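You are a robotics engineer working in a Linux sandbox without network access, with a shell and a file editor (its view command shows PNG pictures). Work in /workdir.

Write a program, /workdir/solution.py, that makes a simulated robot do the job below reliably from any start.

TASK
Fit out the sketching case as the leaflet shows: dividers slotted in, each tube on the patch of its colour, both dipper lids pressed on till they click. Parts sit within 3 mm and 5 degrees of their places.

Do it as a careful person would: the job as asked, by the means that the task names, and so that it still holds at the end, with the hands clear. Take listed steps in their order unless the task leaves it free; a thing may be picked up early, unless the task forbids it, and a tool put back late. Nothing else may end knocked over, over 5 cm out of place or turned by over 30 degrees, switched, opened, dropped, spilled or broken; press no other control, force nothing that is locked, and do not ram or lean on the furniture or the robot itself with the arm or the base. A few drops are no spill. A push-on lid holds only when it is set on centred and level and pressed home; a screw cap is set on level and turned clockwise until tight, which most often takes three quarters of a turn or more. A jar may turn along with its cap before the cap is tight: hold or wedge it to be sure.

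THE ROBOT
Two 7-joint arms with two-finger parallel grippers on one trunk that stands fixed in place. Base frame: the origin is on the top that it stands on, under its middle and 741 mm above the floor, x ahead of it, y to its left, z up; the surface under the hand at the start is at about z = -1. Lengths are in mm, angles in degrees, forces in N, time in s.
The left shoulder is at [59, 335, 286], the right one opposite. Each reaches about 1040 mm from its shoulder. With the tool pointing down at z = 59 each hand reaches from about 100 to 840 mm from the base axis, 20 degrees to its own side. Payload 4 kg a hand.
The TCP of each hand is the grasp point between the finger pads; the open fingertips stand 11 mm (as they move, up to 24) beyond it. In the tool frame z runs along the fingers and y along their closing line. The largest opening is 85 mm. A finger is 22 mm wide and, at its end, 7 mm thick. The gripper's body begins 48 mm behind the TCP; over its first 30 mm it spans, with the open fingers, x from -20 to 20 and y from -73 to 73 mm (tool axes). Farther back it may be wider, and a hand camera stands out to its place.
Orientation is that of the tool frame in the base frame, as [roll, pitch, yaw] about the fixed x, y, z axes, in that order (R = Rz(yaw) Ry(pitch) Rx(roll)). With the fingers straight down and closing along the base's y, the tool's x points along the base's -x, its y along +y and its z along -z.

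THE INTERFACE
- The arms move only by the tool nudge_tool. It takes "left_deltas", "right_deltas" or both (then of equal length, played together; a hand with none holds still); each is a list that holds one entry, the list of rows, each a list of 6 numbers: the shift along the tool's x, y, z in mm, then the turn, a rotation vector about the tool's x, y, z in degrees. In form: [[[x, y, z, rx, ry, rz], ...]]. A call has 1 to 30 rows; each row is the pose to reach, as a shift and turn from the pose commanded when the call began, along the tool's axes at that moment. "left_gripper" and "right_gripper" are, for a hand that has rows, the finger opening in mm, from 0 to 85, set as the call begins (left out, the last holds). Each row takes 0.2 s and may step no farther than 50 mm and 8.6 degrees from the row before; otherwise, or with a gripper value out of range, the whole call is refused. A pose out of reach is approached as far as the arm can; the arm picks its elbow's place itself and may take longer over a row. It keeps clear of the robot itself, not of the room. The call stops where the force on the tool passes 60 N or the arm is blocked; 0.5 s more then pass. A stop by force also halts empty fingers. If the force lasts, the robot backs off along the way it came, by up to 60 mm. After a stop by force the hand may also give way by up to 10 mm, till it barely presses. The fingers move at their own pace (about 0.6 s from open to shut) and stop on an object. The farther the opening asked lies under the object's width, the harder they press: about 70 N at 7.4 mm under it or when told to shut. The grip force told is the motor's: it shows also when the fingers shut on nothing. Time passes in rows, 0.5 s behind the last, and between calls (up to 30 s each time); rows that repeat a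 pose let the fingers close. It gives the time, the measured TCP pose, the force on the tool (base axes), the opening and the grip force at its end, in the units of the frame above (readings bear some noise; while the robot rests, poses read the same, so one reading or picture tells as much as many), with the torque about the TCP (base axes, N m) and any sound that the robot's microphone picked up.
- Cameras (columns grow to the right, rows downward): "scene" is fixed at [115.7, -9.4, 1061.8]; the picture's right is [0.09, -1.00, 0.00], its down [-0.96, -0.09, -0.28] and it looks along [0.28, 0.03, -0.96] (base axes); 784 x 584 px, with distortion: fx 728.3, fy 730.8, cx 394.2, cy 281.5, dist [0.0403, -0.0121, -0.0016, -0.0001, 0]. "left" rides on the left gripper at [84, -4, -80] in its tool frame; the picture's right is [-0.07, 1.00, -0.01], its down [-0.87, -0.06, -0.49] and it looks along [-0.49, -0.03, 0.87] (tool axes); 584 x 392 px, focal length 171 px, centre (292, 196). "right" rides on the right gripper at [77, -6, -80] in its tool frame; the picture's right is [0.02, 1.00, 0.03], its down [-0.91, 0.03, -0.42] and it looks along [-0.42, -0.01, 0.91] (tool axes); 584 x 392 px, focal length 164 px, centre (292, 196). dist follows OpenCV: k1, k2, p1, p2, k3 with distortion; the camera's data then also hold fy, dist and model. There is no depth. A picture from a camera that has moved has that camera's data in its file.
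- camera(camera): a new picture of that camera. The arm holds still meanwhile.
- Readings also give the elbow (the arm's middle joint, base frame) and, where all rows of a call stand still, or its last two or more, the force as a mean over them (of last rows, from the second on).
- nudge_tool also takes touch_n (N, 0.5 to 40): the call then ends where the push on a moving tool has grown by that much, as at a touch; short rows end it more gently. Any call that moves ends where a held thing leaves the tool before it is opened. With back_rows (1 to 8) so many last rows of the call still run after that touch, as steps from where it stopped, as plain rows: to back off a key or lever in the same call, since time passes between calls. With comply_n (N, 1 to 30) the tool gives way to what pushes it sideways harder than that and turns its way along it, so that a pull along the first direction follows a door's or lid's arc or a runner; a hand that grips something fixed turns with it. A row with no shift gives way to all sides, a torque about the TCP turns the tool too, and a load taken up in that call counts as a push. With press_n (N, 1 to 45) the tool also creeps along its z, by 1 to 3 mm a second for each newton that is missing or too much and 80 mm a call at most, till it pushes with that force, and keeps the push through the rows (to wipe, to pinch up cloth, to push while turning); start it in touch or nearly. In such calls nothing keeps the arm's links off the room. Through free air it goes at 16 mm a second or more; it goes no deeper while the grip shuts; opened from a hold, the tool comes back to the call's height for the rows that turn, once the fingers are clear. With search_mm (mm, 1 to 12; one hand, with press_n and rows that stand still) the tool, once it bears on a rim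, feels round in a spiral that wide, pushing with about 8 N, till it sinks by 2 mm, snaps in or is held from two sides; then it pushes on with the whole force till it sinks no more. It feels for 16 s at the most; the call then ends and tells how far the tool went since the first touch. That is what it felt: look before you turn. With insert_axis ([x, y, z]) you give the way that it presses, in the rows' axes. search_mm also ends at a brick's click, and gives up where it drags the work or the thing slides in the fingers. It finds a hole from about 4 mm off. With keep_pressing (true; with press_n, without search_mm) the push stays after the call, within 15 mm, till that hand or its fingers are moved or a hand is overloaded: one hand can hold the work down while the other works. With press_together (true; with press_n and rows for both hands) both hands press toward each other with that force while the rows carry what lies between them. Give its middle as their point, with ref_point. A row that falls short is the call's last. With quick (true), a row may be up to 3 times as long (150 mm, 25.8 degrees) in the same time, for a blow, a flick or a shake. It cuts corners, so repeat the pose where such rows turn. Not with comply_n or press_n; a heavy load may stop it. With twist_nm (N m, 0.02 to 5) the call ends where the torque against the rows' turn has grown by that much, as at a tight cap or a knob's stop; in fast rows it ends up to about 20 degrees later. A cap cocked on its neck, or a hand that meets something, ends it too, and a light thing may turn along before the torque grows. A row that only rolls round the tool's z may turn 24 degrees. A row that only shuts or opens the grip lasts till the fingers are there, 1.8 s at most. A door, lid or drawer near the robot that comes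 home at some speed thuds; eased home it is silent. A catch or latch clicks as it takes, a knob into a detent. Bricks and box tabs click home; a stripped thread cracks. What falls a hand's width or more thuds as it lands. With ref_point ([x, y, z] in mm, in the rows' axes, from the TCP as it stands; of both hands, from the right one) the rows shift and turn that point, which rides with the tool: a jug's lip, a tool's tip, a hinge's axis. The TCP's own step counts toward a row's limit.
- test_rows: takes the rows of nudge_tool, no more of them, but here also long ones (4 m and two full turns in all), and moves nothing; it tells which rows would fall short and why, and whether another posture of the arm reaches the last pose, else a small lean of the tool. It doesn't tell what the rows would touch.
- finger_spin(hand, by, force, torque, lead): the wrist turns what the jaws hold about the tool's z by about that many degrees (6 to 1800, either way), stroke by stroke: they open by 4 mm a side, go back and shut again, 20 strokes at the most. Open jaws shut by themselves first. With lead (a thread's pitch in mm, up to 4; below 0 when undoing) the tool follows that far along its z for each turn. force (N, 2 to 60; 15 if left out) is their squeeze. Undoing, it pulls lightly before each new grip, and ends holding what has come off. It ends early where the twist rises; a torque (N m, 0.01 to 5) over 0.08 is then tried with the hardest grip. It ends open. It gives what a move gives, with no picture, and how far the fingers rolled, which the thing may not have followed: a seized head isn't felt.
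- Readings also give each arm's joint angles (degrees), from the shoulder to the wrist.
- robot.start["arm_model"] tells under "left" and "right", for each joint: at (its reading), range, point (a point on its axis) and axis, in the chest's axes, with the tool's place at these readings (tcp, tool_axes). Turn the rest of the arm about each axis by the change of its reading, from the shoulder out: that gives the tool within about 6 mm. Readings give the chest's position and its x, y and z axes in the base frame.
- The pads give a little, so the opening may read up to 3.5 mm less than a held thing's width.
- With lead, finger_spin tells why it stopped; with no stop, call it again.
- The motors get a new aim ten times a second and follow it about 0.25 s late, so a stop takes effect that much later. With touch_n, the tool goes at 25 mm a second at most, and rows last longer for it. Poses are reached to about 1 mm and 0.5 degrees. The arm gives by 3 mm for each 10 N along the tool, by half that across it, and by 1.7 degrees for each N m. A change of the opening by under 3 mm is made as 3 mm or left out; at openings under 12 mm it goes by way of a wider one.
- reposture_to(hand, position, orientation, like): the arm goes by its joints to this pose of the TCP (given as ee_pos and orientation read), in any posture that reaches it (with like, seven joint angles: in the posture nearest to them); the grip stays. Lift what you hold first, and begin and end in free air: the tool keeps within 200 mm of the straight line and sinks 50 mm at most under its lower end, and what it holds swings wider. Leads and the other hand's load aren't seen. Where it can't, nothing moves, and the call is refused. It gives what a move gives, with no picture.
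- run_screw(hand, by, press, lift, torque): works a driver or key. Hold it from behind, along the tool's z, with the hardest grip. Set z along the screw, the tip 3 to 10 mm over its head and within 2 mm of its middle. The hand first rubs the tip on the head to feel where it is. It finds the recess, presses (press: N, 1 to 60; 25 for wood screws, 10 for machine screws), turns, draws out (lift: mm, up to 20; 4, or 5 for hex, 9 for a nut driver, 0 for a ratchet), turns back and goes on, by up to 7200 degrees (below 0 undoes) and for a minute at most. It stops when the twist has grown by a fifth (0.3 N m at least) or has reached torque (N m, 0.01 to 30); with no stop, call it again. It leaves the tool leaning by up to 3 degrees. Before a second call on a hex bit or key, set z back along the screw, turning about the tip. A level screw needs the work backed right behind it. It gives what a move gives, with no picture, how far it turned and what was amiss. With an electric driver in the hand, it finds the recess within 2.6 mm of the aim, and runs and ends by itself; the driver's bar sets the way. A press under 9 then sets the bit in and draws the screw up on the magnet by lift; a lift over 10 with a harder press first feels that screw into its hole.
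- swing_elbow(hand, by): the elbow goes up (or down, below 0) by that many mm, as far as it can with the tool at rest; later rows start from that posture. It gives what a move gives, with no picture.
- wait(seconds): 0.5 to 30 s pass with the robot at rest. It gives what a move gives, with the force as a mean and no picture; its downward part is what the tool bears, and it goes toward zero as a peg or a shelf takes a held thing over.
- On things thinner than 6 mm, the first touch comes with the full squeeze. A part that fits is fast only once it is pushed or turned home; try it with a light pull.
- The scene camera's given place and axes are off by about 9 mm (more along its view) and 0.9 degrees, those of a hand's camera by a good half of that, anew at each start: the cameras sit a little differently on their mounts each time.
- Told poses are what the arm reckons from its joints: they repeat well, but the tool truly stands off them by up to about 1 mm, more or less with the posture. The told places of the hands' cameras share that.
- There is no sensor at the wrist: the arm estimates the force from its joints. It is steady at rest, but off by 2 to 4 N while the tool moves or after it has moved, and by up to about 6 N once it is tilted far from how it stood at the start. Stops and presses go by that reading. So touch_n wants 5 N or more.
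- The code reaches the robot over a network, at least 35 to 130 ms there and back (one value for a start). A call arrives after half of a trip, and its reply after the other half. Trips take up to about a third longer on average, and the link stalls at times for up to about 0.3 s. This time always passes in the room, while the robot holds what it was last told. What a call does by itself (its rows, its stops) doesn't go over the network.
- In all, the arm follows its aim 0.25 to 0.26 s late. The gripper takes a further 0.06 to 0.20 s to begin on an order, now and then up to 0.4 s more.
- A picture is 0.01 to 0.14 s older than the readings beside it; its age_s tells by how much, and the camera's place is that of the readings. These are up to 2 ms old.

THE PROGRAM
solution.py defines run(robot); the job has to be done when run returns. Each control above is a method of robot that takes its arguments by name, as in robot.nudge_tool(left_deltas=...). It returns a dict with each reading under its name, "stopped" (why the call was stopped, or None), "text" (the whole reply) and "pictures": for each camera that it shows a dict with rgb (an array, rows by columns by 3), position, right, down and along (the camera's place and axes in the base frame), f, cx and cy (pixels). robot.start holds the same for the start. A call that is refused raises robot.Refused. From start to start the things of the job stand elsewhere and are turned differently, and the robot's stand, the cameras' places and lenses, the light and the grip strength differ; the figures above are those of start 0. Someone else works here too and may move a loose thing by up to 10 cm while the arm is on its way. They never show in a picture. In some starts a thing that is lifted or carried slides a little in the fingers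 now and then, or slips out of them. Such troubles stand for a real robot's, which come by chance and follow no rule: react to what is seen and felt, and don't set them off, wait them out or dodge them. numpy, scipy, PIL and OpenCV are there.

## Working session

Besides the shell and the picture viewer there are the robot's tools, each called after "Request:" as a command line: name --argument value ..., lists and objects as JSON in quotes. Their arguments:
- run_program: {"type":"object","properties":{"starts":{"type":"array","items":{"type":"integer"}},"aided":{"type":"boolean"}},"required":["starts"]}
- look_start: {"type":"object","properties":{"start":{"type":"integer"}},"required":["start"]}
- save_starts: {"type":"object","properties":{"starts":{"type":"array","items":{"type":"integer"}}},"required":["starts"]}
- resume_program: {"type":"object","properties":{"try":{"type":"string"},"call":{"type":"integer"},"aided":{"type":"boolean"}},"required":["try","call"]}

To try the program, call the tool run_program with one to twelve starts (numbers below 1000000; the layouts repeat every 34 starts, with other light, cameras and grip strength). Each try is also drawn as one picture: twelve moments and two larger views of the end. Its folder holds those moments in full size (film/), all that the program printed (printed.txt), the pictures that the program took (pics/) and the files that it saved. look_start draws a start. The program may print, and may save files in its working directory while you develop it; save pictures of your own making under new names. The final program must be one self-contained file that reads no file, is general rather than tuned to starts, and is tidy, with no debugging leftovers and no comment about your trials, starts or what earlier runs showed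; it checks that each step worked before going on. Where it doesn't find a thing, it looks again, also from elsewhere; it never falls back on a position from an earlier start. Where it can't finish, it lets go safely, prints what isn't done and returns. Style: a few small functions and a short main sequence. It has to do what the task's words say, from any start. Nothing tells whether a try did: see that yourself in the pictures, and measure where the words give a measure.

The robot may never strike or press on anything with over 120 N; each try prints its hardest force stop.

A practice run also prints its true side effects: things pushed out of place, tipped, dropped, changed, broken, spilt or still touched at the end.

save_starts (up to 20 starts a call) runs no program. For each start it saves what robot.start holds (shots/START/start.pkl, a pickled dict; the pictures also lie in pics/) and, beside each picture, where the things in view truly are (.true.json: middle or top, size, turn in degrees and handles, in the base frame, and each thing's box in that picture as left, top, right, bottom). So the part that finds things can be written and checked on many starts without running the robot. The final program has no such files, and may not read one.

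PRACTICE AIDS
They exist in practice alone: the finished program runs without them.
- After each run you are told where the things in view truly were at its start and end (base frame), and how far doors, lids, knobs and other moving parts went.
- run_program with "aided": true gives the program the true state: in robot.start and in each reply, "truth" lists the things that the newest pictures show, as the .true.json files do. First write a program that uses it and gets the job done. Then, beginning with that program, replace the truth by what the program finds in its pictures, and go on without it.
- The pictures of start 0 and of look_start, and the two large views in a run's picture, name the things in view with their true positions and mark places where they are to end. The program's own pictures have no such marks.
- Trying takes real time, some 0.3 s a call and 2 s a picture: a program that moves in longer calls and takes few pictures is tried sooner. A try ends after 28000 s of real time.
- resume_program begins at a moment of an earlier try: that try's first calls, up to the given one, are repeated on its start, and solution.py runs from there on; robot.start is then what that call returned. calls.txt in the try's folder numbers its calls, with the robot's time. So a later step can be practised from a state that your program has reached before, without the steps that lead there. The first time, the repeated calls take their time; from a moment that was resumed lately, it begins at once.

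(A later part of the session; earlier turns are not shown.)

```bash
cd /workdir && cat src/g_planning.py src/h_handling.py src/i_job.py
```

```text
# ---------------------------------------------------------------- choosing a grasp

HOVER, LET_GO = 55, 4  # height from which a part is looked at; least opening beyond its width to let it go
HIGHEST_DROP, REGRASP = 28, 38  # costs, in mm of drop: the most for setting a part in; that of setting it aside first
Plan = collections.namedtuple('Plan', 'cost grasp tool opening')


def tilt(tool):
    return norm(swing(tool[:3, 2], -UP))


def effort(start, tool):
    """A cost for turning the tool to a pose, which favours an upright one."""
    return tilt(tool) / 4 + norm(difference(start, tool)[3:]) / 90


def finger_room(things, tool, *openings):
    points = moved(tool, np.vstack([finger_points(opening) for opening in openings]))
    return min([thing.distance(points).min() for thing in things], default=99)


def above(bench, tool, hold, height):
    """The tool's pose raised until the part that it holds is that high over the case's floor."""
    return shift(z=bench.case.position[2] + height - moved(tool @ hold.pose, hold.shape.corners)[:, 2].min()) @ tool


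def hover_pose(bench, tool):
    hover = tool @ shift(z=-HOVER)
    return shift(z=max(0, bench.board[2, 3] + 75 - hover[2, 3])) @ hover


def headroom(bench, tool, opening):
    """How far above a pose the fingers have to stay, not to meet the case or what is in it."""
    points = moved(tool, finger_points(opening))
    points = points[points[:, 2] < points[:, 2].min() + 25]
    things = bench.ground, *bench.around(points.mean(0), 45)
    return 40 * (1 - min(thing.free_share(points + 40 * UP, points, .7).min() for thing in things))


def release_pose(bench, target, hold):
    """The lowest tool pose from which to let a part go onto its target; a tube's flat end goes down first."""
    part, back = bench.case.pose @ target, inverse(hold.pose)
    end, axis = moved(part, [-hold.shape.half[0], 0, 0]), unit(np.cross(part[:3, 0], UP))
    for angle in range(21 if hold.shape.family == 'tube' else 1):
        tool = about(end, angle * axis) @ part @ back
        rise = headroom(bench, tool, hold.width + LET_GO)
        if rise < 1:
            break
    return shift(z=rise) @ tool


def way_in(bench, arm, seat, hold, start):
    """The cost and the best of the part's equal poses in a seat that the arm can reach with this hold, or None."""
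    options = []
    for symmetry in seat.kind.symmetries:
        tool = bench.case.pose @ seat.pose @ symmetry @ inverse(hold.pose)
        if tilt(tool) < 32:
            options.append((headroom(bench, tool, hold.width + LET_GO) + effort(start, tool), seat.pose @ symmetry))
    for cost, target in cheapest(options):
        if cost < HIGHEST_DROP and arm.reaches(release_pose(bench, target, hold)):
            return cost, target
    return REGRASP, None


def plan_grasp(bench, arm, part, seat):
    """The best way for an arm to take a part for its seat, or None."""
    kind, things = part.shape, bench.around(part.position, 120, part)

    def crowding(tool, width, spare):
        return ((16 - spare) / 2 + 2 * max(0, 4 - finger_room(things, tool, width, width + spare)) ** 2
                + 10 * max(0, 1.5 - finger_room([bench.ground], tool, width, width + spare)) ** 2)
    options, best = [], None
    for symmetry, grasp in itertools.product(kind.symmetries, kind.grasps):
        tool = part.pose @ symmetry @ grasp.tool
        if tool[2, 2] < -.66:
            roll = abs(wrap(heading(tool[:, 0]) - heading(tool[:3, 3] - arm.shoulder)))
            options.append((grasp.cost + tilt(tool) / 8 + roll / 90, grasp, tool))
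    for least, grasp, tool in cheapest(options):
        bound = best.cost if best else 150
        if least > bound - 3:
            break
        cost, spare = min((least + crowding(tool, grasp.hold.width, spare), spare) for spare in (16, 11, 6))
        opening = grasp.hold.width + grasp.spare + spare
        if cost < bound and all(arm.posture(pose, 6, opening) is not None for pose in (tool, hover_pose(bench, tool))):
            cost += way_in(bench, arm, seat, grasp.hold, tool)[0]
            if cost < bound:
                best = Plan(cost, grasp, tool, opening)
    return best


def spare_place(bench, arm):
    """A tool pose that sets the held part on a free place of the board, as nearly at rest as the arm can."""
    hold, things, spots = arm.held, bench.around(bench.board[:3, 3], 999), []
    footprint = box(np.linspace(-1, 1, 9) * hold.shape.half[0], np.linspace(-1, 1, 4) * (hold.shape.half[1] + 12), [0])
    for x, y, yaw in itertools.product(range(-120, 121, 20), range(-330, -170, 20), range(0, 360, 45)):
        spot = bench.board @ shift(x, y, BOARD * bench.scale) @ turn(z=yaw) @ hold.shape.rest
        room = min(thing.distance(moved(spot, footprint)).min() for thing in things)
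        spots += [(abs(x) / 40 - min(room, 30), spot)] * int(room > 5)
    for (_, spot), most in itertools.product(cheapest(spots)[:30], (45, 30, 15, 0)):
        tool = min((spot @ symmetry @ inverse(hold.pose) for symmetry in hold.shape.symmetries),
                   key=lambda pose: effort(arm.pose, pose))
        tool = about(spot[:3, 3], unit(swing(tool[:3, 2], -UP)) * max(0, tilt(tool) - most)) @ tool
        tool = above(bench, tool, hold, BOARD * bench.scale)
        if headroom(bench, tool, hold.width + LET_GO) < 6 and arm.reaches(tool):
            return tool
    raise Trouble('there is no place to set it down')


# ---------------------------------------------------------------- taking a part and setting it down

def side_views(arm, point, hover):
    """Pictures of a point from both sides of a hovering pose."""
    views = []
    for side in sorted((-65, 65), key=lambda y: norm(moved(hover, [0, y, 0]) - arm.pose[:3, 3])):
        for back in (40, 0, -50):
            pose = shift(*point[:2], hover[2, 3] + 10) @ pointing_down(heading(hover[:, 0])) @ shift(-back, side)
            if arm.visit(pose):
                views.append(arm.picture())
                break
    return views


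def choose(bench, seat):
    """A loose part for the seat, the arm that can take it, and how."""
    parts = [part for part in bench.loose if part.shape is seat.kind]
    for part in sorted(parts, key=lambda p: norm(p.position - bench.case.position) - 20 * p.position[2] * seat.kind.round):
        for arm in bench.arms_for(part.position):
            bench.park(arm.partner)
            plan = plan_grasp(bench, arm, part, seat)
            if plan:
                log('plan', arm.name, plan.cost, plan.opening, 'tilt', tilt(plan.tool))  #D
                return part, arm, plan
    raise Trouble('neither hand can take it' if parts else 'it is nowhere to be seen')


def look_closely(bench, arm, part, hover):
    """Hover over a loose part and see how it lies."""
    views = side_views(arm, part.position, hover)
    arm.travel(hover, 2)
    views.append(arm.picture())
    bench.lose(part)
    others = bench.around(part.position)
    seen = identify(part.shape, part.pose, views, others, bench.ground)
    last = fit(part.shape, seen.pose, views[-1:], [.5] * 6, (1.5,), others)
    log('seen', told(seen, bench.board), 'moved', difference(part.pose, seen.pose), STATE['both'], 'last', last.outlined, len(views))  #D
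    if seen.support < SEEN_WELL or last.outlined < .5 * seen.outlined:
        raise Trouble('it is no longer there')
    bench.loose.append(seen)
    return seen


def pick(bench, seat):
    """Take up a part for the seat; gives the arm that holds it."""
    part, arm, plan = choose(bench, seat)
    arm.grip(plan.opening)
    part = look_closely(bench, arm, part, hover_pose(bench, plan.tool))
    plan = plan_grasp(bench, arm, part, seat)
    if not plan:
        raise Trouble('it lies otherwise than it did')
    if abs(plan.opening - arm.opening) > 2:
        arm.grip(plan.opening)
    if norm(difference(arm.pose, hover_pose(bench, plan.tool))) > 8:
        arm.travel(hover_pose(bench, plan.tool), 2)
    arm.move(plan.tool @ shift(z=-35))
    arm.feel(plan.tool, touch_n=7)
    bench.lose(part)
    if norm(arm.pose[:3, 3] - plan.tool[:3, 3]) > 3:
        raise Trouble('the fingers met something')
    hold = plan.grasp.hold
    arm.grip(hold.width - seat.kind.squeeze)
    log('gripped', seat.kind.name, arm.opening - hold.width, arm.squeeze)  #D
    off_aim = nudged(np.eye(4), difference(plan.tool, arm.pose) * [1, 0, 1, 0, 1, 0])
    arm.held = Hold(seat.kind, inverse(off_aim) @ hold.pose, hold.width)
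    arm.move(shift(z=12) @ arm.pose, speed=30)
    arm.move(above(bench, arm.pose, arm.held, 55), speed=100)
    check_hold(arm, arm.picture())
    return arm


def check_hold(arm, view):
    """See that the part is still in the fingers, and how it sits there now."""
    kind, pose = arm.held.shape, arm.pose @ arm.held.pose
    seen = fit(kind, pose, [view], kind.fixable * [1, .5, .7, .5, 1, .5], (3, 2, 1.5))
    slid = best_of(fit(kind, nudged(pose, step), [view], kind.fixable * [6, .5, 4, .5, 10, .5], (7, 5, 3, 2, 1.5))
                   for step in np.r_[np.eye(6)[::2], -np.eye(6)[::2]] * [7, 0, 5, 0, 400 / kind.half[0], 0])
    log('hold', difference(pose, seen.pose), seen.outlined, 'slid', difference(pose, slid.pose), slid.outlined, 'w', arm.opening - arm.held.width, arm.squeeze)  #D
    true_hold(arm, pose)  #D
    if seen.outlined < .7 * slid.outlined:
        log('SLID')  #D
        seen = slid
    felt = arm.squeeze > 5 and arm.opening > 2
    if not (seen.support > SEEN_WELL if kind.name == 'sponge' else felt):
        arm.held = None
        raise Trouble('it is not in the fingers')
    arm.held.pose = inverse(arm.pose) @ seen.pose
    return seen


def aim(bench, arm, target):
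    """The tool pose from which to let the part go, from one picture of both the part and the case."""
    view = arm.picture()
    bench.follow_case([view], [check_hold(arm, view)])
    return release_pose(bench, target, arm.held)


def lower(arm, goal):
    """Lower the part; where it lands on an edge, sway it under a light push. Tells whether it went down."""
    arm.feel(goal, touch_n=6)
    for sway in (0, 1, 2):
        if arm.pose[2, 3] < goal[2, 3] + 2.5:
            break
        log('sway', sway, difference(goal, arm.pose))  #D
        arm.bear(8)
        steps = sway * np.array([[0, 1], [0, -1], [1, 0], [-1, 0], [0, 0]])
        arm.feel(*(arm.pose @ shift(*step) for step in steps), speed=6)
        arm.bear(-8)
        arm.feel(shift(z=goal[2, 3] - arm.pose[2, 3]) @ arm.pose, speed=10, touch_n=6)
    return arm.pose[2, 3] < goal[2, 3] + 3.5


def let_go(bench, arm):
    """Open the fingers as wide as there is room, and lift the hand clear."""
    things, width = [bench.ground, *bench.around(arm.pose[:3, 3])], arm.held.width
    arm.grip(width + next((extra for extra in (16, 12, 8) if finger_room(things, arm.pose, width + extra) > .3), LET_GO))
    arm.held = None
    bench.rise(arm)


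def place(bench, arm, seat):
    """Carry the held part to its seat and set it in."""
    target = way_in(bench, arm, seat, arm.held, arm.pose)[1]
    if target is None:
        raise Trouble('it needs a better grip')
    arm.travel(above(bench, release_pose(bench, target, arm.held), arm.held, 50))
    for _ in range(2):
        arm.move(above(bench, aim(bench, arm, target), arm.held, WALL_TOP * bench.scale + 7))
        goal = aim(bench, arm, target)
        if norm((goal - arm.pose)[:2, 3]) > 1.5:
            arm.move(above(bench, goal, arm.held, WALL_TOP * bench.scale + 7))
        if lower(arm, goal):
            log('down', seat.kind.name, difference(bench.case.pose @ target, arm.pose @ arm.held.pose), 'short', arm.pose[2, 3] - goal[2, 3])  #D
            return let_go(bench, arm)
        arm.move(above(bench, arm.pose, arm.held, 50), speed=60)
    raise Trouble('it does not go down into its seat')


def put_aside(bench, arm):
    """Set the held part down on the board."""
    tool = spare_place(bench, arm)
    arm.travel(above(bench, tool, arm.held, 50))
    arm.feel(tool, touch_n=6)
    bench.last_place = tool[:3, 3]
    let_go(bench, arm)


# ---------------------------------------------------------------- checking and correcting

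def locate(bench, seat, views):
    """The part that shows in or near a seat, or None."""
    pose = bench.case.pose @ seat.pose
    others = [thing for thing in bench.around(pose[:3, 3]) if thing.shape is not seat.kind or norm(thing.position - pose[:3, 3]) > 15]
    part = identify(seat.kind, pose, views, others)
    log('SEAT', seat.kind.name, difference(pose, part.pose) * seat.kind.fixable, 'support', part.support, STATE['both'])  #D
    true_seat(bench, seat)  #D
    return part if part.support > .6 * SEEN_WELL else None


def misfit(bench, seat, part):
    """How far a part is from its place, as a share of the 3 mm and 5 degrees that are allowed."""
    miss = difference(bench.case.pose @ seat.pose, part.pose) * seat.kind.fixable
    return max(norm(miss[:3]) / 3, norm(miss[3:]) / 5)


def touch_top(bench, arm, part, goal):
    """Set the fingertips on a part that lies in the case, on a spot from where it can be slid to the goal."""
    kind = part.shape
    level = shift(*(part.position - goal[:3, 3])) @ about(goal[:3, 3], rotvec(part.pose @ inverse(goal)) * UP) @ goal
    tools = [level @ kind.pressing @ turn(z=spin) for spin in range(0, 360, 90 if kind.round else 180)]
    tools = [shift(*(goal - level)[:2, 3] * share) @ tool for share in (0, .3, .6, 1) for tool in tools]
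    tool = min(tools, key=lambda pose: effort(arm.pose, pose) + 99 * (finger_room([bench.case], pose, kind.straddle) < .7))
    arm.grip(kind.straddle)
    arm.travel(shift(z=40) @ tool)
    arm.feel(shift(z=4) @ tool, touch_n=5)
    if not arm.stopped:
        arm.feel(shift(z=min(0, goal[2, 3] - level[2, 3]) - 3) @ tool, speed=10, touch_n=5)


def slide_home(bench, arm, seat, part):
    """Bear lightly on a part and slide it to its place."""
    goal = bench.case.pose @ seat.pose
    touch_top(bench, arm, part, goal)
    spin = rotvec(goal @ inverse(part.pose)) * UP * (not seat.kind.round)
    end = shift(*(goal - part.pose)[:2, 3]) @ about(part.position, spin) @ arm.pose
    force = 12 if seat.kind.family == 'divider' else 5
    arm.bear(force)
    for _ in range(2):
        arm.feel(shift(z=arm.pose[2, 3] - end[2, 3]) @ end, speed=5)
    arm.bear(-force)
    bench.rise(arm)


def press_lid(bench, arm, lid):
    """Press a lid ever harder until it clicks."""
    touch_top(bench, arm, lid, lid.pose)
    start, pushed = arm.force[2], 0
    while not arm.clicked and arm.force[2] - start < 42 and pushed < 70:
        arm.bear(7)
        pushed += 7
    arm.bear(-pushed)
    bench.rise(arm)


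def settle(bench, arm, seat):
    """Look at the part in its seat, press it on if it is a lid, and slide it until it is well within its limits."""
    for allowed in (.55, .55, .7, .7, .95, .95):
        point = moved(bench.case.pose, seat.pose[:3, 3])
        views = [arm.picture()] + side_views(arm, point, arm.pose)
        bench.follow_case(views, [Thing(seat.kind, bench.case.pose @ seat.pose)])
        part = locate(bench, seat, views)
        if part is None:
            raise Trouble('it is not in its seat')
        if seat.kind.name == 'lid' and not arm.clicked:
            press_lid(bench, arm, part)
        elif misfit(bench, seat, part) > allowed:
            slide_home(bench, arm, seat, part)
        else:
            seat.found = inverse(bench.case.pose) @ part.pose
            return
    bench.loose.append(part)
    raise Trouble('it does not sit as it should')


# ---------------------------------------------------------------- the job

def recover(bench):
    """After a trouble: hands up, nothing in them, and the case's place known."""
    for arm in bench.arms:
        carried = arm.held
        with contextlib.suppress(Trouble):
            bench.rise(arm)
            if carried:
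                bench.last_place = arm.pose[:3, 3]
                check_hold(arm, arm.picture())
                put_aside(bench, arm)


def fill(bench, seat):
    """Put a part in its seat, beginning anew after each trouble."""
    for _ in range(6):
        try:
            if bench.missing(seat.kind):
                bench.look_for(seat.kind)
            arm = pick(bench, seat)
            arm.clicked = False
            place(bench, arm, seat.on_base())
            bench.last_place = arm.pose[:3, 3]
            return settle(bench, arm, seat)
        except Trouble as trouble:
            print(f'{seat.kind.name}: {trouble}')
            log('TROUBLE', seat.kind.name, trouble)  #D
            if 'divider' in seat.kind.name and norm(bench.rack_arm.pose[:2, 3] - bench.case.position[:2]) < 160: raise Trouble('stop')  #D
            recover(bench)
            if any(arm.held for arm in bench.arms): raise Trouble('stuck')  #D
            if 'nowhere' in str(trouble) or 'neither' in str(trouble): return  #D


def run(robot):
    bench = Bench(robot)
    bench.take_stock()
    finish(bench)


def finish(bench):
    for seat in bench.seats:
        if seat.found is None and (seat.base is None or seat.base.found is not None):
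            dump(bench, seat.kind.name)  #D
            fill(bench, seat)
    for arm in bench.arms:
        bench.park(arm)
    dump(bench, 'end')  #D
    print('Not done:', [seat.kind.name for seat in bench.seats if seat.found is None])
```

```bash
cd /workdir && cat build.py lg.sh show.py mkresume.py ed.py lib.py; ls runs exp; python3 build.py; python3 -c "import solution"
```

```text
import glob,sys
final='final' in sys.argv
src=''.join(open(f).read() for f in sorted(glob.glob('/workdir/src/[a-z]_*.py')))
for a in sys.argv[1:]:
    if a.endswith('.py'): src+='\n\n'+open(a).read()
if final: src=''.join(l for l in src.splitlines(True) if not l.rstrip().endswith('#D'))
open('/workdir/solution.py','w').write(src.rstrip()+'\n');compile(src,'solution.py','exec');print(len(src.splitlines()),'lines')
#!/bin/bash
# lg.sh RUN FROM-PATTERN NLINES : compact log
sed -n "/$2/,\$p" runs/$1/log.txt | head -${3:-30} | sed -E 's/ M \[[^]]*\]//; s/ J \[[^]]*\]//; s/ t [0-9.]+//; s/\((left|right) hand\): //; s/the force on the tool changed by/touch/; /^ *\. /s/([0-9]\.[0-9])[0-9]/\1/g' | cut -c1-${4:-170}
from lib import *
b=replay(sys.argv[1]);ns=[min(b.N,key=lambda k:abs(k-int(a))) for a in sys.argv[2:]]
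ims=[(b.V[n].rgb*b.V[n].lens.balance).clip(0,255).astype(np.uint8)[20:350,110:480,::-1].copy() for n in ns]
mont(ims,min(3,len(ns)),'v/s.png',1.3,ns)
"""python3 mkresume.py RUN [CALL] -> exp/state.py with restore(robot)"""
import sys,pickle,base64,glob
r=sys.argv[1];n=int(r.split('start')[1].split('_')[0])
S=pickle.load(open(f'runs/{r}/state.pkl','rb'));S.pop('seen');M=S.pop('moments',{})
if len(sys.argv)>2: k=max(c for c in M if c<=int(sys.argv[2]));S.update(M[k]);print('state of call',k)
if 'model' not in S:
    st=pickle.load(open(f'shots/{n}/start.pkl','rb'));S['model']=st['arm_model'];S['chest']=st['chest position']
open('exp/state.py','w').write('''
def restore(robot):
    import base64
    S=pickle.loads(base64.b64decode(%r))
    robot.start['arm_model']=S['model'];robot.start['chest position']=S['chest']
    b=Bench.__new__(Bench);b.arms=l,r=Arm(robot,'left'),Arm(robot,'right');l.partner,r.partner=r,l
    b.scale=sc=S['scale'];b.set_board(S['board']);b.case=Thing(Shape(empty_case(),sc),S['case']);b.ground=Thing(Shape(GROUND,sc),b.board);b.seats=leaflet(sc)
    b.K=K={x.kind.name:x.kind for x in b.seats};b.loose=[Thing(K[n],p) for n,p in S.get('loose',())]
    for x,f in zip(b.seats,S.get('found',())): x.found=f
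    b.rack_arm,b.open_arm=(l,r) if b.board[0,0]>0 else (r,l);b.last_place=b.case.position;b.outward=heading(b.board[:,0]*np.sign(b.board[0,0]))
    for a in b.arms: a.lens.mount,a.lens.balance=S['lens'][a.name]
    STATE['calls']=0
    return b
'''%base64.b64encode(pickle.dumps(S)).decode())
def sub(f,a,b):
    f='/workdir/src/'+f+'.py';s=open(f).read();assert s.count(a)==1,(s.count(a),a);open(f,'w').write(s.replace(a,b))
import os;os.environ["OPENBLAS_NUM_THREADS"]="1"
import pickle,glob,sys,time
from mont import mont
for f in sorted(glob.glob('/workdir/src/[a-z]_*.py')): exec(compile(open(f).read(),f,'exec'))
np.set_printoptions(suppress=True,precision=2,linewidth=200)
def data(s):
    f=sorted(glob.glob(f'/workdir/runs/0[01]*_start{s}/views.pkl'))[-1]
    D=pickle.load(open(f,'rb'));D['lens']={h:Lens() for h in ('left','right')};D['V']=[]
    for v in D['views']:
        T=shift(*v['p']);T[:3,:3]=v['R'];w=View(v,T,v['w'],D['lens'][v['hand']]);w.tag=v['tag'];w.hand=v['hand'];D['V'].append(w)
    return D
STARTS=[0,1,2,3,4,5,6,7,8,9,10,11,12,13,19,24]
def draw(view,things,s=2,crop=None,reach=1.5,others=(),size=None):
    pts=[]
    for t in things:
        o=Outline(t,view,reach,others)
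        pts+=[(p,(0,255,0) if st>.5 and abs(off)<.7 else (0,0,255)) for p,off,st in zip(o.pixels,o.offset,o.strength)]
    x0,y0,x1,y1=0,0,584,300
    if crop:
        c=view.project(things[0].position);x0,y0=int(c[0]-crop),int(c[1]-crop);x1,y1=x0+2*crop,y0+2*crop
    M=np.float32([[s,0,s*(.5-x0)-.5],[0,s,s*(.5-y0)-.5]])
    im=cv2.warpAffine((view.rgb*view.lens.balance).clip(0,255).astype(np.uint8)[:,:,::-1],M,(int(s*(x1-x0)),int(s*(y1-y0))),flags=cv2.INTER_CUBIC)
    for p,c in pts:
        q=np.round(M@[*p,1]).astype(int);cv2.circle(im,tuple(int(a) for a in q),1 if s>2.5 else 0,c,-1)
    return im
def plane(v,T,ra,rb,res,tick=10,gain=1.):
    A=np.arange(*ra,res);B=np.arange(*rb,res);AA,BB=np.meshgrid(A,B)
    P=moved(T,np.stack([AA,BB,0*AA],-1))
    vs=v if isinstance(v,list) else [v]
    im=np.mean([w.colours(w.project(P)) for w in vs],0)
    im=(im*gain).clip(0,255).astype(np.uint8)[:,:,::-1].copy()
    if not tick: return im
    for t in range(int(np.ceil(ra[0]/tick))*tick,int(ra[1]),tick):
        u=int(round((t-ra[0])/res));cv2.putText(im,str(t),(u-10,12),0,.35,(0,255,255))
        for t2 in range(int(np.ceil(rb[0]/tick))*tick,int(rb[1]),tick): cv2.circle(im,(u,int(round((t2-rb[0])/res))),1,(255,255,0),-1)
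    for t in range(int(np.ceil(rb[0]/tick))*tick,int(rb[1]),tick):
        u=int(round((t-rb[0])/res));cv2.putText(im,str(t),(2,u+4),0,.35,(0,255,255))
    return im
def caldata(s,f='cal2.pkl'):
    D=data(s);cal=pickle.load(open('/workdir/'+f,'rb'));D['case']={};D['sc']={}
    for h in ('left','right'):
        T,sc,m,w=cal[s,h];D['lens'][h].mount=m;D['lens'][h].balance=np.float32(np.array([185,180,170])/w);D['case'][h]=T;D['sc'][h]=sc
    D['rack'],D['loose']=('left','right') if abs(D['yaw'])<90 else ('right','left')
    return D
def dimrows(make,dims,scale,shape):
    """displacement (n,3,k) of the shape's samples per unit of each dim"""
    base=make(**dims);W=[]
    J=np.zeros((len(shape.points),3,len(dims)))
    dS=[[ (np.array(b[1],float)-np.array(a[1],float))/.01*scale for a,b in zip(base,make(**{**dims,k:dims[k]+.01}))] for k in dims]
    for i,(o,p,d) in enumerate(zip(shape.owner,shape.points,shape.along)):
        C=shape.hulls[o].points;t=(C-p)@d;on=norm(C-p-t[:,None]*d)<1e-4
        a=np.flatnonzero(on&(t<0))[0];b=np.flatnonzero(on&(t>0))[0];f=-t[a]/(t[b]-t[a])
        J[i]=np.array([s[o][a]*(1-f)+s[o][b]*f for s in dS]).T
    return J
def fitdims(make,dims,jobs,reaches,sig=2.,cal=False,fixed=()):
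    """jobs: dicts with pose, scale, views, leeway, others"""
    d0=np.array(list(dims.values()),float);dims=dict(dims);K=len(dims)
    sg=np.array([1e-4 if k in fixed else sig for k in dims])
    for reach in reaches:
        H=np.diag(1/sg**2);g=-(np.array(list(dims.values()))-d0)/sg**2;back=[];per=[]
        for j in jobs:
            sh=Shape(make(**dims),j['scale']);th=Thing(sh,j['pose']);J=dimrows(make,dims,j['scale'],sh);j['thing']=th
            O=[Outline(th,v,reach,j.get('others',())) for v in j['views']]
            A=np.vstack([np.c_[sensitivity(th.pose,o.points,o.gradients()),-sensitivity(o.view.pose,o.points,o.gradients()),(o.gradients()*(o.points-th.position)).sum(1)] for o in O])[:,:13 if cal else 6]
            B=np.vstack([np.einsum('nj,njk->nk',o.gradients()@th.pose[:3,:3],J[o.index]) for o in O])
            r=np.concatenate([o.offset for o in O]);w=np.concatenate([o.length*o.strength*(.3+.7*o.match)/(1+(o.offset/max(.3,reach/5))**2) for o in O])
            N=inverse((A.T*w)@A+np.diag(1/np.square(j['leeway'])));AB=(A.T*w)@B;Ar=(A.T*w)@r
            Hj=(B.T*w)@B-AB.T@N@AB;gj=(B.T*w)@r-AB.T@N@Ar;H+=Hj;g+=gj;back.append((N,AB,Ar));per.append(np.linalg.solve(Hj+np.diag(1/sg**2),gj));j['mad']=np.median(abs(r[w>.1]))
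        dd=np.linalg.solve(H,g);dims={k:v+x for (k,v),x in zip(dims.items(),dd)}
        for j,(N,AB,Ar) in zip(jobs,back):
            st=N@(Ar-AB@dd);j['pose']=nudged(j['pose'],st)
            if cal: L=j['views'][0].lens;L.mount=nudged(L.mount,st[6:]);j['scale']*=1+st[12]
    print(' '.join('%s=%.2f(%.2f)'%(k,v,s) for (k,v),s in zip(dims.items(),np.std(per,0))))
    return dims
def aimed(v,p,half,px=300):
    """the view re-aimed at a point, upright"""
    d=unit(p-v.pose[:3,3]);r=unit(np.cross(d,UP));T=shift(*p);T[:3,:3]=np.transpose([r,np.cross(d,r),d])
    return plane(v,T,(-half,half),(-half,half),2*half/px,0,1.15)
def truths(s):
    import json
    out=[]
    for s2 in (s%34,s%34+34):
        for f in glob.glob(f'/workdir/shots/{s2}/pics/*.true.json'):
            d=json.load(open(f));d=d if isinstance(d,list) else d['things']
            for t in d:
                if not any(t['name']==u['name'] and norm(np.subtract(t['centre'],u['centre']))<15 for u in out) and 'centre' in t: out.append(t)
    return out
def named(name,T): return [t for t in T if all(w in t['name'] for w in name.split()) and (name!='dipper' or 'lid' not in t['name'])]
def log(*a): pass
class Fake:
    class Refused(Exception): pass
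    def __init__(s,n): s.start=pickle.load(open(f'/workdir/shots/{n}/start.pkl','rb'));s.start.setdefault('stopped',None);s.start.setdefault('text','')
def fake_moves(hist):
    def rep(self,pose,joints): hist.append((self.name[0],int(abs(joints-self.joints).max())));self.pose,self.joints=pose,joints
    def mv(self,*poses,**k): self.pose=poses[-1];q=self.solve(self.pose,self.joints);self.joints=q if q is not None else self.joints
    Arm.reposture=rep;Arm.move=mv;Arm.picture=lambda self: self.joints
def replay(r):
    """views of a run by call number, and a bench for it"""
    import json
    d=glob.glob(f'/workdir/runs/{r}')[0];S=pickle.load(open(d+'/state.pkl','rb'));L={};V={}
    for h,(m,w) in S['lens'].items(): L[h]=Lens();L[h].mount,L[h].balance=m,w
    class Lazy(dict):
        def __missing__(s,n):
            i,e=next((i,e) for i,e in enumerate(S['seen']) if e['n']==n);f=sorted(glob.glob(d+'/pics/*.png'),key=lambda f:int(f.split('/')[-1].split('_')[0]))[3+i][:-4];p=json.load(open(f+'.json'));p['rgb']=cv2.imread(f+'.png')[:,:,::-1]
            v=s[n]=View(p,e['tool'],e['w'],L[e['hand']]);v.number=n;v.hand=e['hand'];return v
    b=Bench.__new__(Bench);b.scale=sc=S['scale'];b.board=S['board'];b.case=Thing(Shape(empty_case(),sc),S['case']);b.ground=Thing(Shape(GROUND,sc),b.board);b.seats=leaflet(sc);b.loose=[]
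    b.K={x.kind.name:x.kind for x in b.seats};b.V=Lazy();b.N=[e['n'] for e in S['seen']];b.S=S
    return b
exp:
lid.py
probe.py
state.py

runs:
003_start1
004_start0
006_start0
006_start34
007_start0
008_start0
008_start24
008_start8
009_start0
009_start6
010_start1
010_start10
010_start11
010_start12
010_start13
010_start19
010_start2
010_start3
010_start4
010_start5
010_start7
010_start9
011_start24
011_start4
012_start24
012_start4
013_start1
013_start6
013_start8
014_start1
014_start6
014_start8
015_start8
016_start14
016_start15
016_start16
016_start17
016_start18
016_start20
016_start21
016_start22
016_start23
016_start25
016_start26
016_start27
1430 lines
```

View /workdir/start0/pics/000_scene.png

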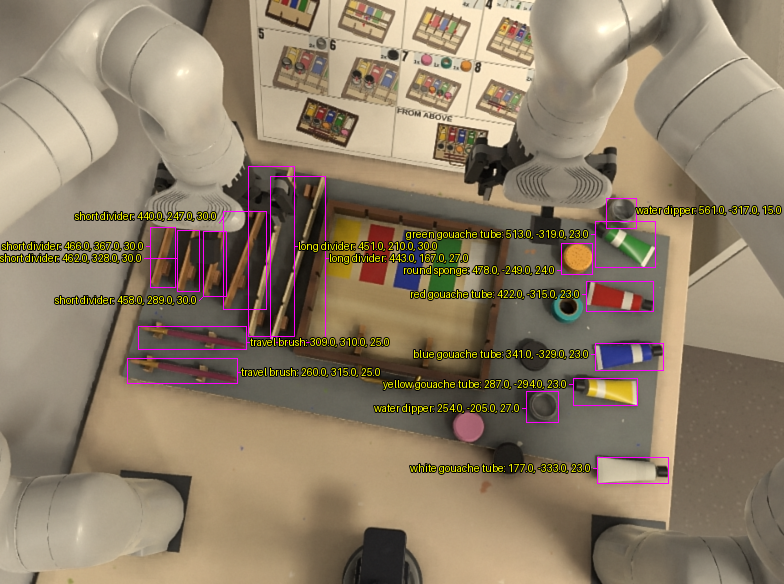

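Request:
run_program --starts '[1,8,26,20]' --aided true

```text
start 1: the program ran to its end; ended at 568 s after 357 calls; force stops 0; side effects: none; picture: runs/017_start1/film.png
truly, at the start (base frame, mm): long divider middle [469.0, 241.0, 20.0], turned 7.0 degrees; long divider middle [465.0, 276.0, 20.0], turned -173.0 degrees; short divider middle [460.0, 315.0, 20.0], turned -173.0 degrees; short divider middle [456.0, 353.0, 20.0], turned -173.0 degrees; short divider middle [451.0, 391.0, 20.0], turned -173.0 degrees; short divider middle [447.0, 429.0, 20.0], turned 7.0 degrees; yellow gouache tube middle [469.0, -233.0, 13.0], turned 171.0 degrees; red gouache tube middle [408.0, -250.0, 13.0], turned -172.0 degrees; blue gouache tube middle [269.0, -134.0, 3.0], turned 15.0 degrees; green gouache tube middle [288.0, -261.0, 9.0], turned -32.0 degrees; white gouache tube middle [585.0, -250.0, 13.0], turned 121.0 degrees; water dipper middle [448.0, -102.0, 17.0], turned 93.0 degrees; travel brush middle [310.0, 342.0, 15.0], turned 97.0 degrees; water dipper middle [597.0, -168.0, 17.0], turned -2.0 degrees; travel brush middle [261.0, 337.0, 15.0], turned 97.0 degrees; round sponge middle [340.0, -157.0, 14.0]
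truly, at the end (base frame, mm): long divider middle [462.0, 70.0, 18.0], turned 97.0 degrees; long divider middle [410.0, 64.0, 18.0], turned -83.0 degrees; short divider middle [494.0, -3.0, 18.0], turned 7.0 degrees; short divider middle [488.0, 48.0, 18.0], turned 7.0 degrees; short divider middle [451.0, 391.0, 20.0], turned -173.0 degrees; short divider middle [447.0, 429.0, 20.0], turned 7.0 degrees; yellow gouache tube middle [469.0, -233.0, 13.0], turned 171.0 degrees; red gouache tube middle [408.0, -250.0, 13.0], turned -172.0 degrees; blue gouache tube middle [269.0, -134.0, 3.0], turned 15.0 degrees; green gouache tube middle [287.0, -261.0, 8.0], turned -32.0 degrees; white gouache tube middle [585.0, -250.0, 13.0], turned 121.0 degrees; water dipper middle [448.0, -102.0, 17.0], turned 93.0 degrees; travel brush middle [310.0, 342.0, 15.0], turned 97.0 degrees; water dipper middle [597.0, -168.0, 17.0], turned -2.0 degrees; travel brush middle [261.0, 337.0, 15.0], turned 97.0 degrees; round sponge middle [340.0, -157.0, 14.0]
short divider: it does not sit as it should
CRASH Trouble('stop')

start 8: the program ran to its end; ended at 245 s after 122 calls; force stops 0; side effects: the hand isn't clear of sb long1; picture: runs/017_start8/film.png
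truly, at the start (base frame, mm): long divider middle [487.0, -168.0, 26.0], turned 6.0 degrees; long divider middle [491.0, -204.0, 26.0], turned 6.0 degrees; short divider middle [495.0, -243.0, 26.0], turned -174.0 degrees; short divider middle [499.0, -281.0, 26.0], turned -174.0 degrees; short divider middle [504.0, -320.0, 26.0], turned 6.0 degrees; short divider middle [508.0, -358.0, 26.0], turned 6.0 degrees; yellow gouache tube middle [411.0, 343.0, 19.0], turned -77.0 degrees; red gouache tube middle [273.0, 298.0, 15.0], turned -76.0 degrees; blue gouache tube middle [499.0, 367.0, 19.0], turned -161.0 degrees; green gouache tube middle [633.0, 298.0, 19.0], turned 176.0 degrees; white gouache tube middle [566.0, 338.0, 19.0], turned 11.0 degrees; water dipper middle [645.0, 206.0, 23.0], turned 25.0 degrees; travel brush middle [647.0, -272.0, 21.0], turned -84.0 degrees; water dipper middle [356.0, 164.0, 23.0], turned 92.0 degrees; travel brush middle [696.0, -267.0, 21.0], turned -84.0 degrees; round sponge middle [388.0, 245.0, 20.0]
truly, at the end (base frame, mm): long divider middle [497.0, 3.0, 24.0], turned 96.0 degrees; long divider middle [549.0, 8.0, 24.0], turned 96.0 degrees; short divider middle [495.0, -243.0, 26.0], turned -174.0 degrees; short divider middle [499.0, -281.0, 26.0], turned -174.0 degrees; short divider middle [504.0, -320.0, 26.0], turned 6.0 degrees; short divider middle [508.0, -358.0, 26.0], turned 6.0 degrees; yellow gouache tube middle [411.0, 343.0, 19.0], turned -77.0 degrees; red gouache tube middle [273.0, 298.0, 15.0], turned -75.0 degrees; blue gouache tube middle [499.0, 367.0, 19.0], turned -161.0 degrees; green gouache tube middle [633.0, 298.0, 19.0], turned 176.0 degrees; white gouache tube middle [566.0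, 338.0, 19.0], turned 11.0 degrees; water dipper middle [645.0, 206.0, 23.0], turned 25.0 degrees; travel brush middle [647.0, -272.0, 21.0], turned -84.0 degrees; water dipper middle [356.0, 164.0, 23.0], turned 92.0 degrees; travel brush middle [696.0, -267.0, 21.0], turned -84.0 degrees; round sponge middle [388.0, 245.0, 20.0]
long divider: the arm fell short
CRASH Trouble('stop')

start 26: the program ran to its end; ended at 492 s after 257 calls; force stops 0; side effects: none; picture: runs/017_start26/film.png
truly, at the start (base frame, mm): long divider middle [538.0, 211.0, 25.0], turned 3.0 degrees; long divider middle [536.0, 248.0, 25.0], turned -177.0 degrees; short divider middle [535.0, 288.0, 25.0], turned -177.0 degrees; short divider middle [533.0, 328.0, 25.0], turned -177.0 degrees; short divider middle [531.0, 367.0, 25.0], turned -177.0 degrees; short divider middle [545.0, 407.0, 25.0], turned -177.0 degrees; yellow gouache tube middle [512.0, -227.0, 18.0], turned -27.0 degrees; red gouache tube middle [572.0, -304.0, 18.0], turned -44.0 degrees; blue gouache tube middle [310.0, -305.0, 7.0], turned -178.0 degrees; green gouache tube middle [427.0, -316.0, 18.0], turned 120.0 degrees; white gouache tube middle [654.0, -270.0, 18.0], turned 1.0 degrees; water dipper middle [695.0, -282.0, 22.0], turned -69.0 degrees; travel brush middle [381.0, 328.0, 20.0], turned 93.0 degrees; water dipper middle [673.0, 16.0, 22.0], turned -156.0 degrees; travel brush middle [331.0, 326.0, 20.0], turned 93.0 degrees; round sponge middle [420.0, -231.0, 19.0]
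truly, at the end (base frame, mm): long divider middle [517.0, 36.0, 23.0], turned -87.0 degrees; long divider middle [463.0, 34.0, 23.0], turned 93.0 degrees; short divider middle [535.0, 288.0, 25.0], turned -177.0 degrees; short divider middle [533.0, 328.0, 25.0], turned -177.0 degrees; short divider middle [531.0, 367.0, 25.0], turned -177.0 degrees; short divider middle [545.0, 408.0, 25.0], turned -177.0 degrees; yellow gouache tube middle [512.0, -227.0, 18.0], turned -27.0 degrees; red gouache tube middle [572.0, -304.0, 18.0], turned -44.0 degrees; blue gouache tube middle [310.0, -305.0, 7.0], turned -178.0 degrees; green gouache tube middle [427.0, -316.0, 18.0], turned 120.0 degrees; white gouache tube middle [654.0, -270.0, 18.0], turned 1.0 degrees; water dipper middle [695.0, -282.0, 22.0], turned -69.0 degrees; travel brush middle [381.0, 328.0, 20.0], turned 93.0 degrees; water dipper middle [673.0, 16.0, 22.0], turned -156.0 degrees; travel brush middle [331.0, 326.0, 20.0], turned 93.0 degrees; round sponge middle [420.0, -231.0, 19.0]
long divider: it does not sit as it should
CRASH Trouble('stop')

start 20: the program ran to its end; ended at 191 s after 76 calls; force stops 0; side effects: the hand isn't clear of sb long0; picture: runs/017_start20/film.png
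truly, at the start (base frame, mm): long divider middle [496.0, 165.0, 26.0], turned 175.0 degrees; long divider middle [499.0, 202.0, 26.0], turned 175.0 degrees; short divider middle [502.0, 244.0, 26.0], turned 175.0 degrees; short divider middle [505.0, 284.0, 26.0], turned -5.0 degrees; short divider middle [509.0, 325.0, 26.0], turned 175.0 degrees; short divider middle [512.0, 365.0, 26.0], turned 175.0 degrees; yellow gouache tube middle [556.0, -344.0, 19.0], turned -15.0 degrees; red gouache tube middle [401.0, -354.0, 19.0], turned -151.0 degrees; blue gouache tube middle [326.0, -317.0, 19.0], turned -19.0 degrees; green gouache tube middle [465.0, -363.0, 19.0], turned -156.0 degrees; white gouache tube middle [231.0, -302.0, 19.0], turned 77.0 degrees; water dipper middle [529.0, -239.0, 23.0], turned 146.0 degrees; travel brush middle [351.0, 304.0, 21.0], turned 85.0 degrees; water dipper middle [232.0, -231.0, 23.0], turned -70.0 degrees; travel brush middle [299.0, 308.0, 21.0], turned -95.0 degrees; round sponge middle [442.0, -204.0, 20.0]
truly, at the end (base frame, mm): long divider middle [469.0, 27.0, 41.0], turned -116.0 degrees; long divider middle [499.0, 202.0, 26.0], turned 175.0 degrees; short divider middle [502.0, 244.0, 26.0], turned 175.0 degrees; short divider middle [505.0, 284.0, 26.0], turned -5.0 degrees; short divider middle [509.0, 325.0, 26.0], turned 175.0 degrees; short divider middle [512.0, 365.0, 26.0], turned 175.0 degrees; yellow gouache tube middle [556.0, -344.0, 19.0], turned -15.0 degrees; red gouache tube middle [401.0, -354.0, 19.0], turned -151.0 degrees; blue gouache tube middle [326.0, -317.0, 19.0], turned -19.0 degrees; green gouache tube middle [465.0, -363.0, 19.0], turned -156.0 degrees; white gouache tube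 middle [231.0, -302.0, 19.0], turned 77.0 degrees; water dipper middle [529.0, -239.0, 23.0], turned 146.0 degrees; travel brush middle [351.0, 304.0, 21.0], turned 85.0 degrees; water dipper middle [232.0, -231.0, 23.0], turned -70.0 degrees; travel brush middle [299.0, 308.0, 21.0], turned -95.0 degrees; round sponge middle [442.0, -204.0, 20.0]
long divider: stopped (left hand): the held thing left the tool; the commanded pose is now the measured one
CRASH Trouble('stop')
```

```bash
cd /workdir && grep -v '^ *\. ' runs/017_start1/log.txt | grep -v -E '^(found|  ?not)' | cut -c1-170 | tail -60
```

```text
trueseat short divider [-0.1 -0.01 1.37] yaw 0.0 tilt 0
case [ 0.02 -0.03 0.03 -0.01 0.01 -0.02] support 0.7
SEAT short divider [ 0.54 -0.42 -0.22 -0.67 -0.14 0.23] support 0.75 [0.74 0.74]
trueseat short divider [-0.09 0.03 1.33] yaw 0.03 tilt 0
==== short divider call 253 cpu 83.52
plan left 2.14 19.69 tilt 0.26
seen short divider [ 30.1 280.6 12.2] yaw 180.0 tilt [ 0. -0.] support 0.79 moved [-1.18 0.75 -2.15 0.23 0.13 -0.03] [0.21 0.79] last 0.89 3
gripped short divider 0.01 73.0
hold [-0.12 0.4 -0.01 -0.07 -0.04 -0.23] 0.66 slid [-0.65 0.37 -4.84 0.04 0.34 -0.23] 0.73 w 0.01 73.5
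truehold short divider [-1.28 -0.58 -2.95] tilt 0 0.23
hold [ 0.22 0.08 -0.02 0.01 -0. 0.07] 0.66 slid [-0.25 0.11 -0.16 0.01 4.64 0.08] 0.7 w 0.01 73.7
truehold short divider [-1.09 0.49 -2.15] tilt 0 0.24
case [ 0.12 0.36 0.26 -0. -0.01 0.06] support 0.71
hold [ 0.07 -0.07 0. 0.03 0.02 0.13] 0.64 slid [-0.66 -0.08 -4.32 0.07 3.6 0.12] 0.72 w 0.01 73.8
truehold short divider [ 0.12 -0.27 -2.27] tilt 0 0.23
case [ 0.05 -0.16 -0.04 0. -0.01 -0.01] support 0.69
down short divider [-0.26 0.17 0.39 -0.01 -0.31 -0.25] short 0.43
case [ 0.03 -0.16 -0.18 -0.02 -0.02 0.02] support 0.71
SEAT short divider [ -0.23 -0.3 -0.12 -180.05 0.27 0. ] support 0.73 [0.8 0.8]
trueseat short divider [-0.08 0.32 1.47] yaw -0.05 tilt 0
case [ 0.04 0.2 0.1 -0.01 -0. -0.04] support 0.72
SEAT short divider [ -0.03 -0.39 -0.01 -179.78 0.05 -0.1 ] support 0.7 [0.76 0.77]
trueseat short divider [-0.1 0.13 1.36] yaw -0.01 tilt 0
case [-0.14 -0.15 0.23 -0.02 -0.01 0.01] support 0.71
SEAT short divider [ 0.41 -0.52 0.36 -180.04 -0.48 0.03] support 0.72 [0.8 0.8]
trueseat short divider [1.03 0.15 1.12] yaw -0.02 tilt 0
case [ 0.08 -0.16 -0.11 -0.01 -0.02 -0.02] support 0.72
SEAT short divider [ -0.45 -0.44 0.28 -179.91 -0.47 -0.01] support 0.72 [0.77 0.77]
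trueseat short divider [-0.03 0.44 1.21] yaw 0.0 tilt 0
case [ 0.11 0.09 -0.1 -0.02 -0. -0.03] support 0.7
SEAT short divider [ 0.54 -0.44 0.02 -180.11 -0.49 -0.11] support 0.68 [0.77 0.78]
trueseat short divider [0.87 0.24 1.29] yaw 0.03 tilt 0
case [ 0.03 0.02 0.11 0.02 -0.01 0.03] support 0.73
SEAT short divider [ 0.27 -0.4 -0.03 -179.9 -0.47 -0. ] support 0.71 [0.78 0.78]
trueseat short divider [-0.16 0.33 1.19] yaw 0.0 tilt 0
TROUBLE short divider it does not sit as it should
Traceback (most recent call last):
 File "solution.py", line 1399, in fill
 return settle(bench, arm, seat)
 File "solution.py", line 1372, in settle
 raise Trouble('it does not sit as it should')
<run_path>.Trouble: it does not sit as it should

During handling of the above exception, another exception occurred:

Traceback (most recent call last):
 File "solution.py", line 1426, in g
 try: f(robot) #D
 ~^^^^^^^
 File "solution.py", line 1412, in run
 finish(bench)
 ~~~~~~^^^^^^^
 File "solution.py", line 1419, in finish
 fill(bench, seat)
 ~~~~^^^^^^^^^^^^^
 File "solution.py", line 1403, in fill
 if 'divider' in seat.kind.name and norm(bench.rack_arm.pose[:2, 3] - bench.case.position[:2]) < 160: raise Trouble('stop') #D
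 ^^^^^^^^^^^^^^^^^^^^^
<run_path>.Trouble: stop
```

```bash
cd /workdir && grep -E 'SEAT|trueseat|down|TROU' runs/017_start26/log.txt runs/017_start8/log.txt -h| cut -c1-170; tail -22 runs/017_start8/log.txt | head -8 | cut -c1-220
```

```text
down long divider [-0.21 -0.49 -0.12 -0.28 0.01 -0.05] short -0.12
SEAT long divider [ -0.23 -0.5 0.27 0.24 -0.02 180.17] support 0.69 [0.69 0.69]
trueseat long divider [-0.34 -0.79 -0.01] yaw 0.49 tilt 0
SEAT long divider [ -0.16 -0.54 0.42 0.09 0.18 -180.18] support 0.7 [0.69 0.7 ]
trueseat long divider [-0.4 -0.9 0.1] yaw 0.49 tilt 0
SEAT long divider [ -0.23 -0.41 0.25 -0.01 -0.25 -180.16] support 0.74 [0.74 0.74]
trueseat long divider [-0.39 -0.9 0.1 ] yaw 0.49 tilt 0
SEAT long divider [ -0.33 -0.17 0.27 -0.02 -1.07 180.13] support 0.73 [0.73 0.72]
trueseat long divider [-0.27 -0.03 0.12] yaw 0.49 tilt 0
SEAT long divider [-0.43 -0.05 0.19 0.67 0.04 0.05] support 0.71 [0.7 0.71]
trueseat long divider [-0.26 0.23 -0.11] yaw 0.48 tilt 0
down long divider [ 0.01 0.46 0.15 0.26 -0.06 -0.22] short 0.15
SEAT long divider [ 0.02 0.41 0.39 0.12 -0.59 180.13] support 0.75 [0.75 0.75]
trueseat long divider [ 0.02 0.2 -0.4 ] yaw -0.52 tilt 0
SEAT long divider [ 0.06 0.29 -0.01 -0.02 -0.09 180.14] support 0.73 [0.73 0.73]
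trueseat long divider [0.14 0.34 0.14] yaw 0.5 tilt 0
SEAT long divider [ 0. 0.48 -0.02 0.06 0. 180.16] support 0.76 [0.76 0.75]
trueseat long divider [ 0.02 0.6 -0.07] yaw 0.48 tilt 0
SEAT long divider [ 0.04 0.19 0.26 -0.03 -0.23 180.14] support 0.75 [0.75 0.75]
trueseat long divider [0.05 0.33 0.04] yaw 0.49 tilt 0
SEAT long divider [ 0.04 0.37 0.25 -0.16 0.08 -180.13] support 0.74 [0.74 0.74]
trueseat long divider [-0.03 0.16 -0.15] yaw 0.49 tilt 0
SEAT long divider [ -0.12 0.16 0.23 -0.02 -0.38 -180.17] support 0.74 [0.74 0.74]
trueseat long divider [0.23 0.22 0.17] yaw 0.47 tilt 0
TROUBLE long divider it does not sit as it should
down long divider [-0.33 -0.08 0.81 -0.28 0.37 0.13] short 0.81
SEAT long divider [ 0.69 -0.3 0.41 -0.48 0.04 0.19] support 0.72 [0.72 0.72]
trueseat long divider [ 0.48 0.15 -0.2 ] yaw 0.18 tilt 0
down long divider [-0.1 -0.03 1.14 -0.05 -0.71 0.29] short 1.15
SEAT long divider [ 0.23 0.14 -0.07 -0.13 0.55 -179.86] support 0.81 [0.8 0.8]
trueseat long divider [-0.04 0.86 0.06] yaw 0.2 tilt 0
TROUBLE long divider the arm fell short
 ~~~~~~~~^^^^^^^^^^^^^^^^^^^^^^^^^^^^^^^^^^^^^^^^^^^^^^^^^^^^^^^^^^^^^^^^^^^
 File "solution.py", line 867, in move
 raise Trouble(self.stopped or 'the arm fell short')
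<run_path>.Trouble: the arm fell short

During handling of the above exception, another exception occurred:

Traceback (most recent call last):
```

```bash
cd /workdir && grep -B12 TROUBLE runs/017_start8/log.txt | cut -c1-260; grep -B14 TROUBLE runs/017_start20/log.txt | cut -c1-260
```

```text
case [ 0.04 0.09 -0.15 -0.02 -0.02 -0.01] support 0.73
SEAT long divider [ 0.23 0.14 -0.07 -0.13 0.55 -179.86] support 0.81 [0.8 0.8]
trueseat long divider [-0.04 0.86 0.06] yaw 0.2 tilt 0
 . 114 r t 229.1 [-116.75 39.22 95.39] az -89.4 [ 0. -0.] F [0.3 0.9 0.6] M [-0.4 0.01 -0.01] w 0.0 29.7 J [28 55 0 56 0 69 68]  
 . 115 r t 230.5 [-51.46 0.22 85.99] az -89.8 [-0. 0.2] F [ 0.8 -1.3 0. ] M [ 0. 0.09 -0.01] w 0.0 29.5 J [35 49 1 70 -1 61 62]  
 . 116 r t 232.7 [-51.61 0.73 49.99] az -89.8 [-0.2 -0.5] F [0.5 0.2 0. ] M [-0.07 -0.09 0.11] w 0.0 30.1 J [34 52 0 71 -1 57 62]  
 . 117 r t 234.3 [-51.6 -0.17 46.09] az -89.3 [-0. 0.] F [1.1 0.8 1.5] M [-0.22 0.05 -0.1 ] w 0.0 27.0 J [35 52 1 71 -1 56 62] stopped in row 5 (right hand): the force on the tool changed by  
 . 118 r t 235.7 [-51.59 -0.07 45.79] az -89.3 [-0.2 0.4] F [-0.1 -0.3 10.9] M [-0.21 0.07 -0.11] w 0.0 27.2 J [35 52 1 72 0 56 62]  
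 . 119 r t 241.3 [-50.44 0.31 45.59] az 66.4 [-0.05 0.13] F [-0.2 2.7 11.3] M [-0.31 -0.23 0.05] w 0.0 27.1 J [ 7 90 -103 70 94 102 175]  
 . 120 r t 242.1 [-50.44 0.31 45.59] az 66.4 [-0.05 0.13] F [-0.4 2.6 11.5] M [-0.32 -0.24 0.07] w 0.0 26.7 J [ 7 90 -103 70 94 102 175]  
 . 121 r t 243.5 [-50.51 2.63 46.29] az 66.0 [ 0.05 -0.13] F [-0.8 1.1 1.2] M [-0.13 -0.01 0.01] w 0.0 26.9 J [ 6 87 -99 70 90 99 175]  
 . 122 r t 244.5 [-50.85 4.18 53.49] az 66.0 [ 0.14 -0.17] F [-0.3 -0.3 -0.4] M [-0.15 -0.01 -0.05] w 0.0 29.8 J [ 6 86 -99 70 90 100 175]  
TROUBLE long divider the arm fell short
 . 67 picture
 . 68 l t 178.1 [ 30.68 177.68 86.46] az -0.13 [0.3 0.1] F [-2.8 -1.2 1.6] M [ 0.26 -0.3 0.09] w 20.4 0.0 J [ 21 35 0 99 0 46 -16]  
 . 69 picture
seen long divider [ 30.9 178.1 14.4] yaw 0.1 tilt [-1.2 -0. ] support 0.76 moved [ -0.57 0.06 0.63 -0.57 2.44 -179.94] [0.21 0.76] last 0.81 3
 . 70 l t 179.6 [ 30.81 179.9 66.96] az 0.37 [-0.9 0.09] F [-0.4 1.4 1.9] M [-0.32 0.16 0.05] w 20.4 0.1 J [ 20 37 0 101 -1 42 -15]  
 . 71 l t 181.9 [ 30.6 177.38 31.36] az -0.13 [-1.4 0.2] F [-1.4 2.4 1.7] M [-0.4 -0.03 0.07] w 20.4 0.0 J [ 19 41 -1 102 -1 37 -14]  
 . 72 l t 183.1 [ 30.83 178.39 31.46] az -0.13 [-1.2 0.2] F [-1.3 4.2 0.4] M [-0.29 -0.1 -0.06] w 3.9 46.4 J [ 19 41 -1 102 -1 37 -14]  
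gripped long divider -0.03 46.4
 . 73 l t 184.5 [ 31.05 178.11 42.96] az -0.13 [-1.4 0.2] F [-2.7 0.7 -1.4] M [-0.35 0. -0.25] w 3.9 46.9 J [ 19 40 -1 102 -1 39 -14]  
 . 74 l t 185.9 [ 30.53 178.27 84.16] az -0.13 [-1.4 0.2] F [-1.9 1.8 -3. ] M [-0.29 -0.09 0.06] w 3.9 47.5 J [ 19 35 -1 100 -1 45 -15]  
 . 75 picture
hold [-0.15 0.45 -0.02 0.02 0.01 0.2 ] 0.75 slid [-0.45 0.44 -1.11 0.03 2. 0.19] 0.76 w -0.03 47.5
truehold long divider [0.51 0.14 0.23] tilt 1 1.4
 . 76 l t 191.2 [10.16 28.24 79.06] az 74.97 [-0.48 0.13] F [ 0.5 0.8 -0.5] M [-0.15 0.22 -0.05] w 0.0 40.8 J [ 37 40 -1 90 0 49 -108] stopped (left hand): the held thing left the tool; the commanded pose is now the measured one 
TROUBLE long divider stopped (left hand): the held thing left the tool; the commanded pose is now the measured one
```

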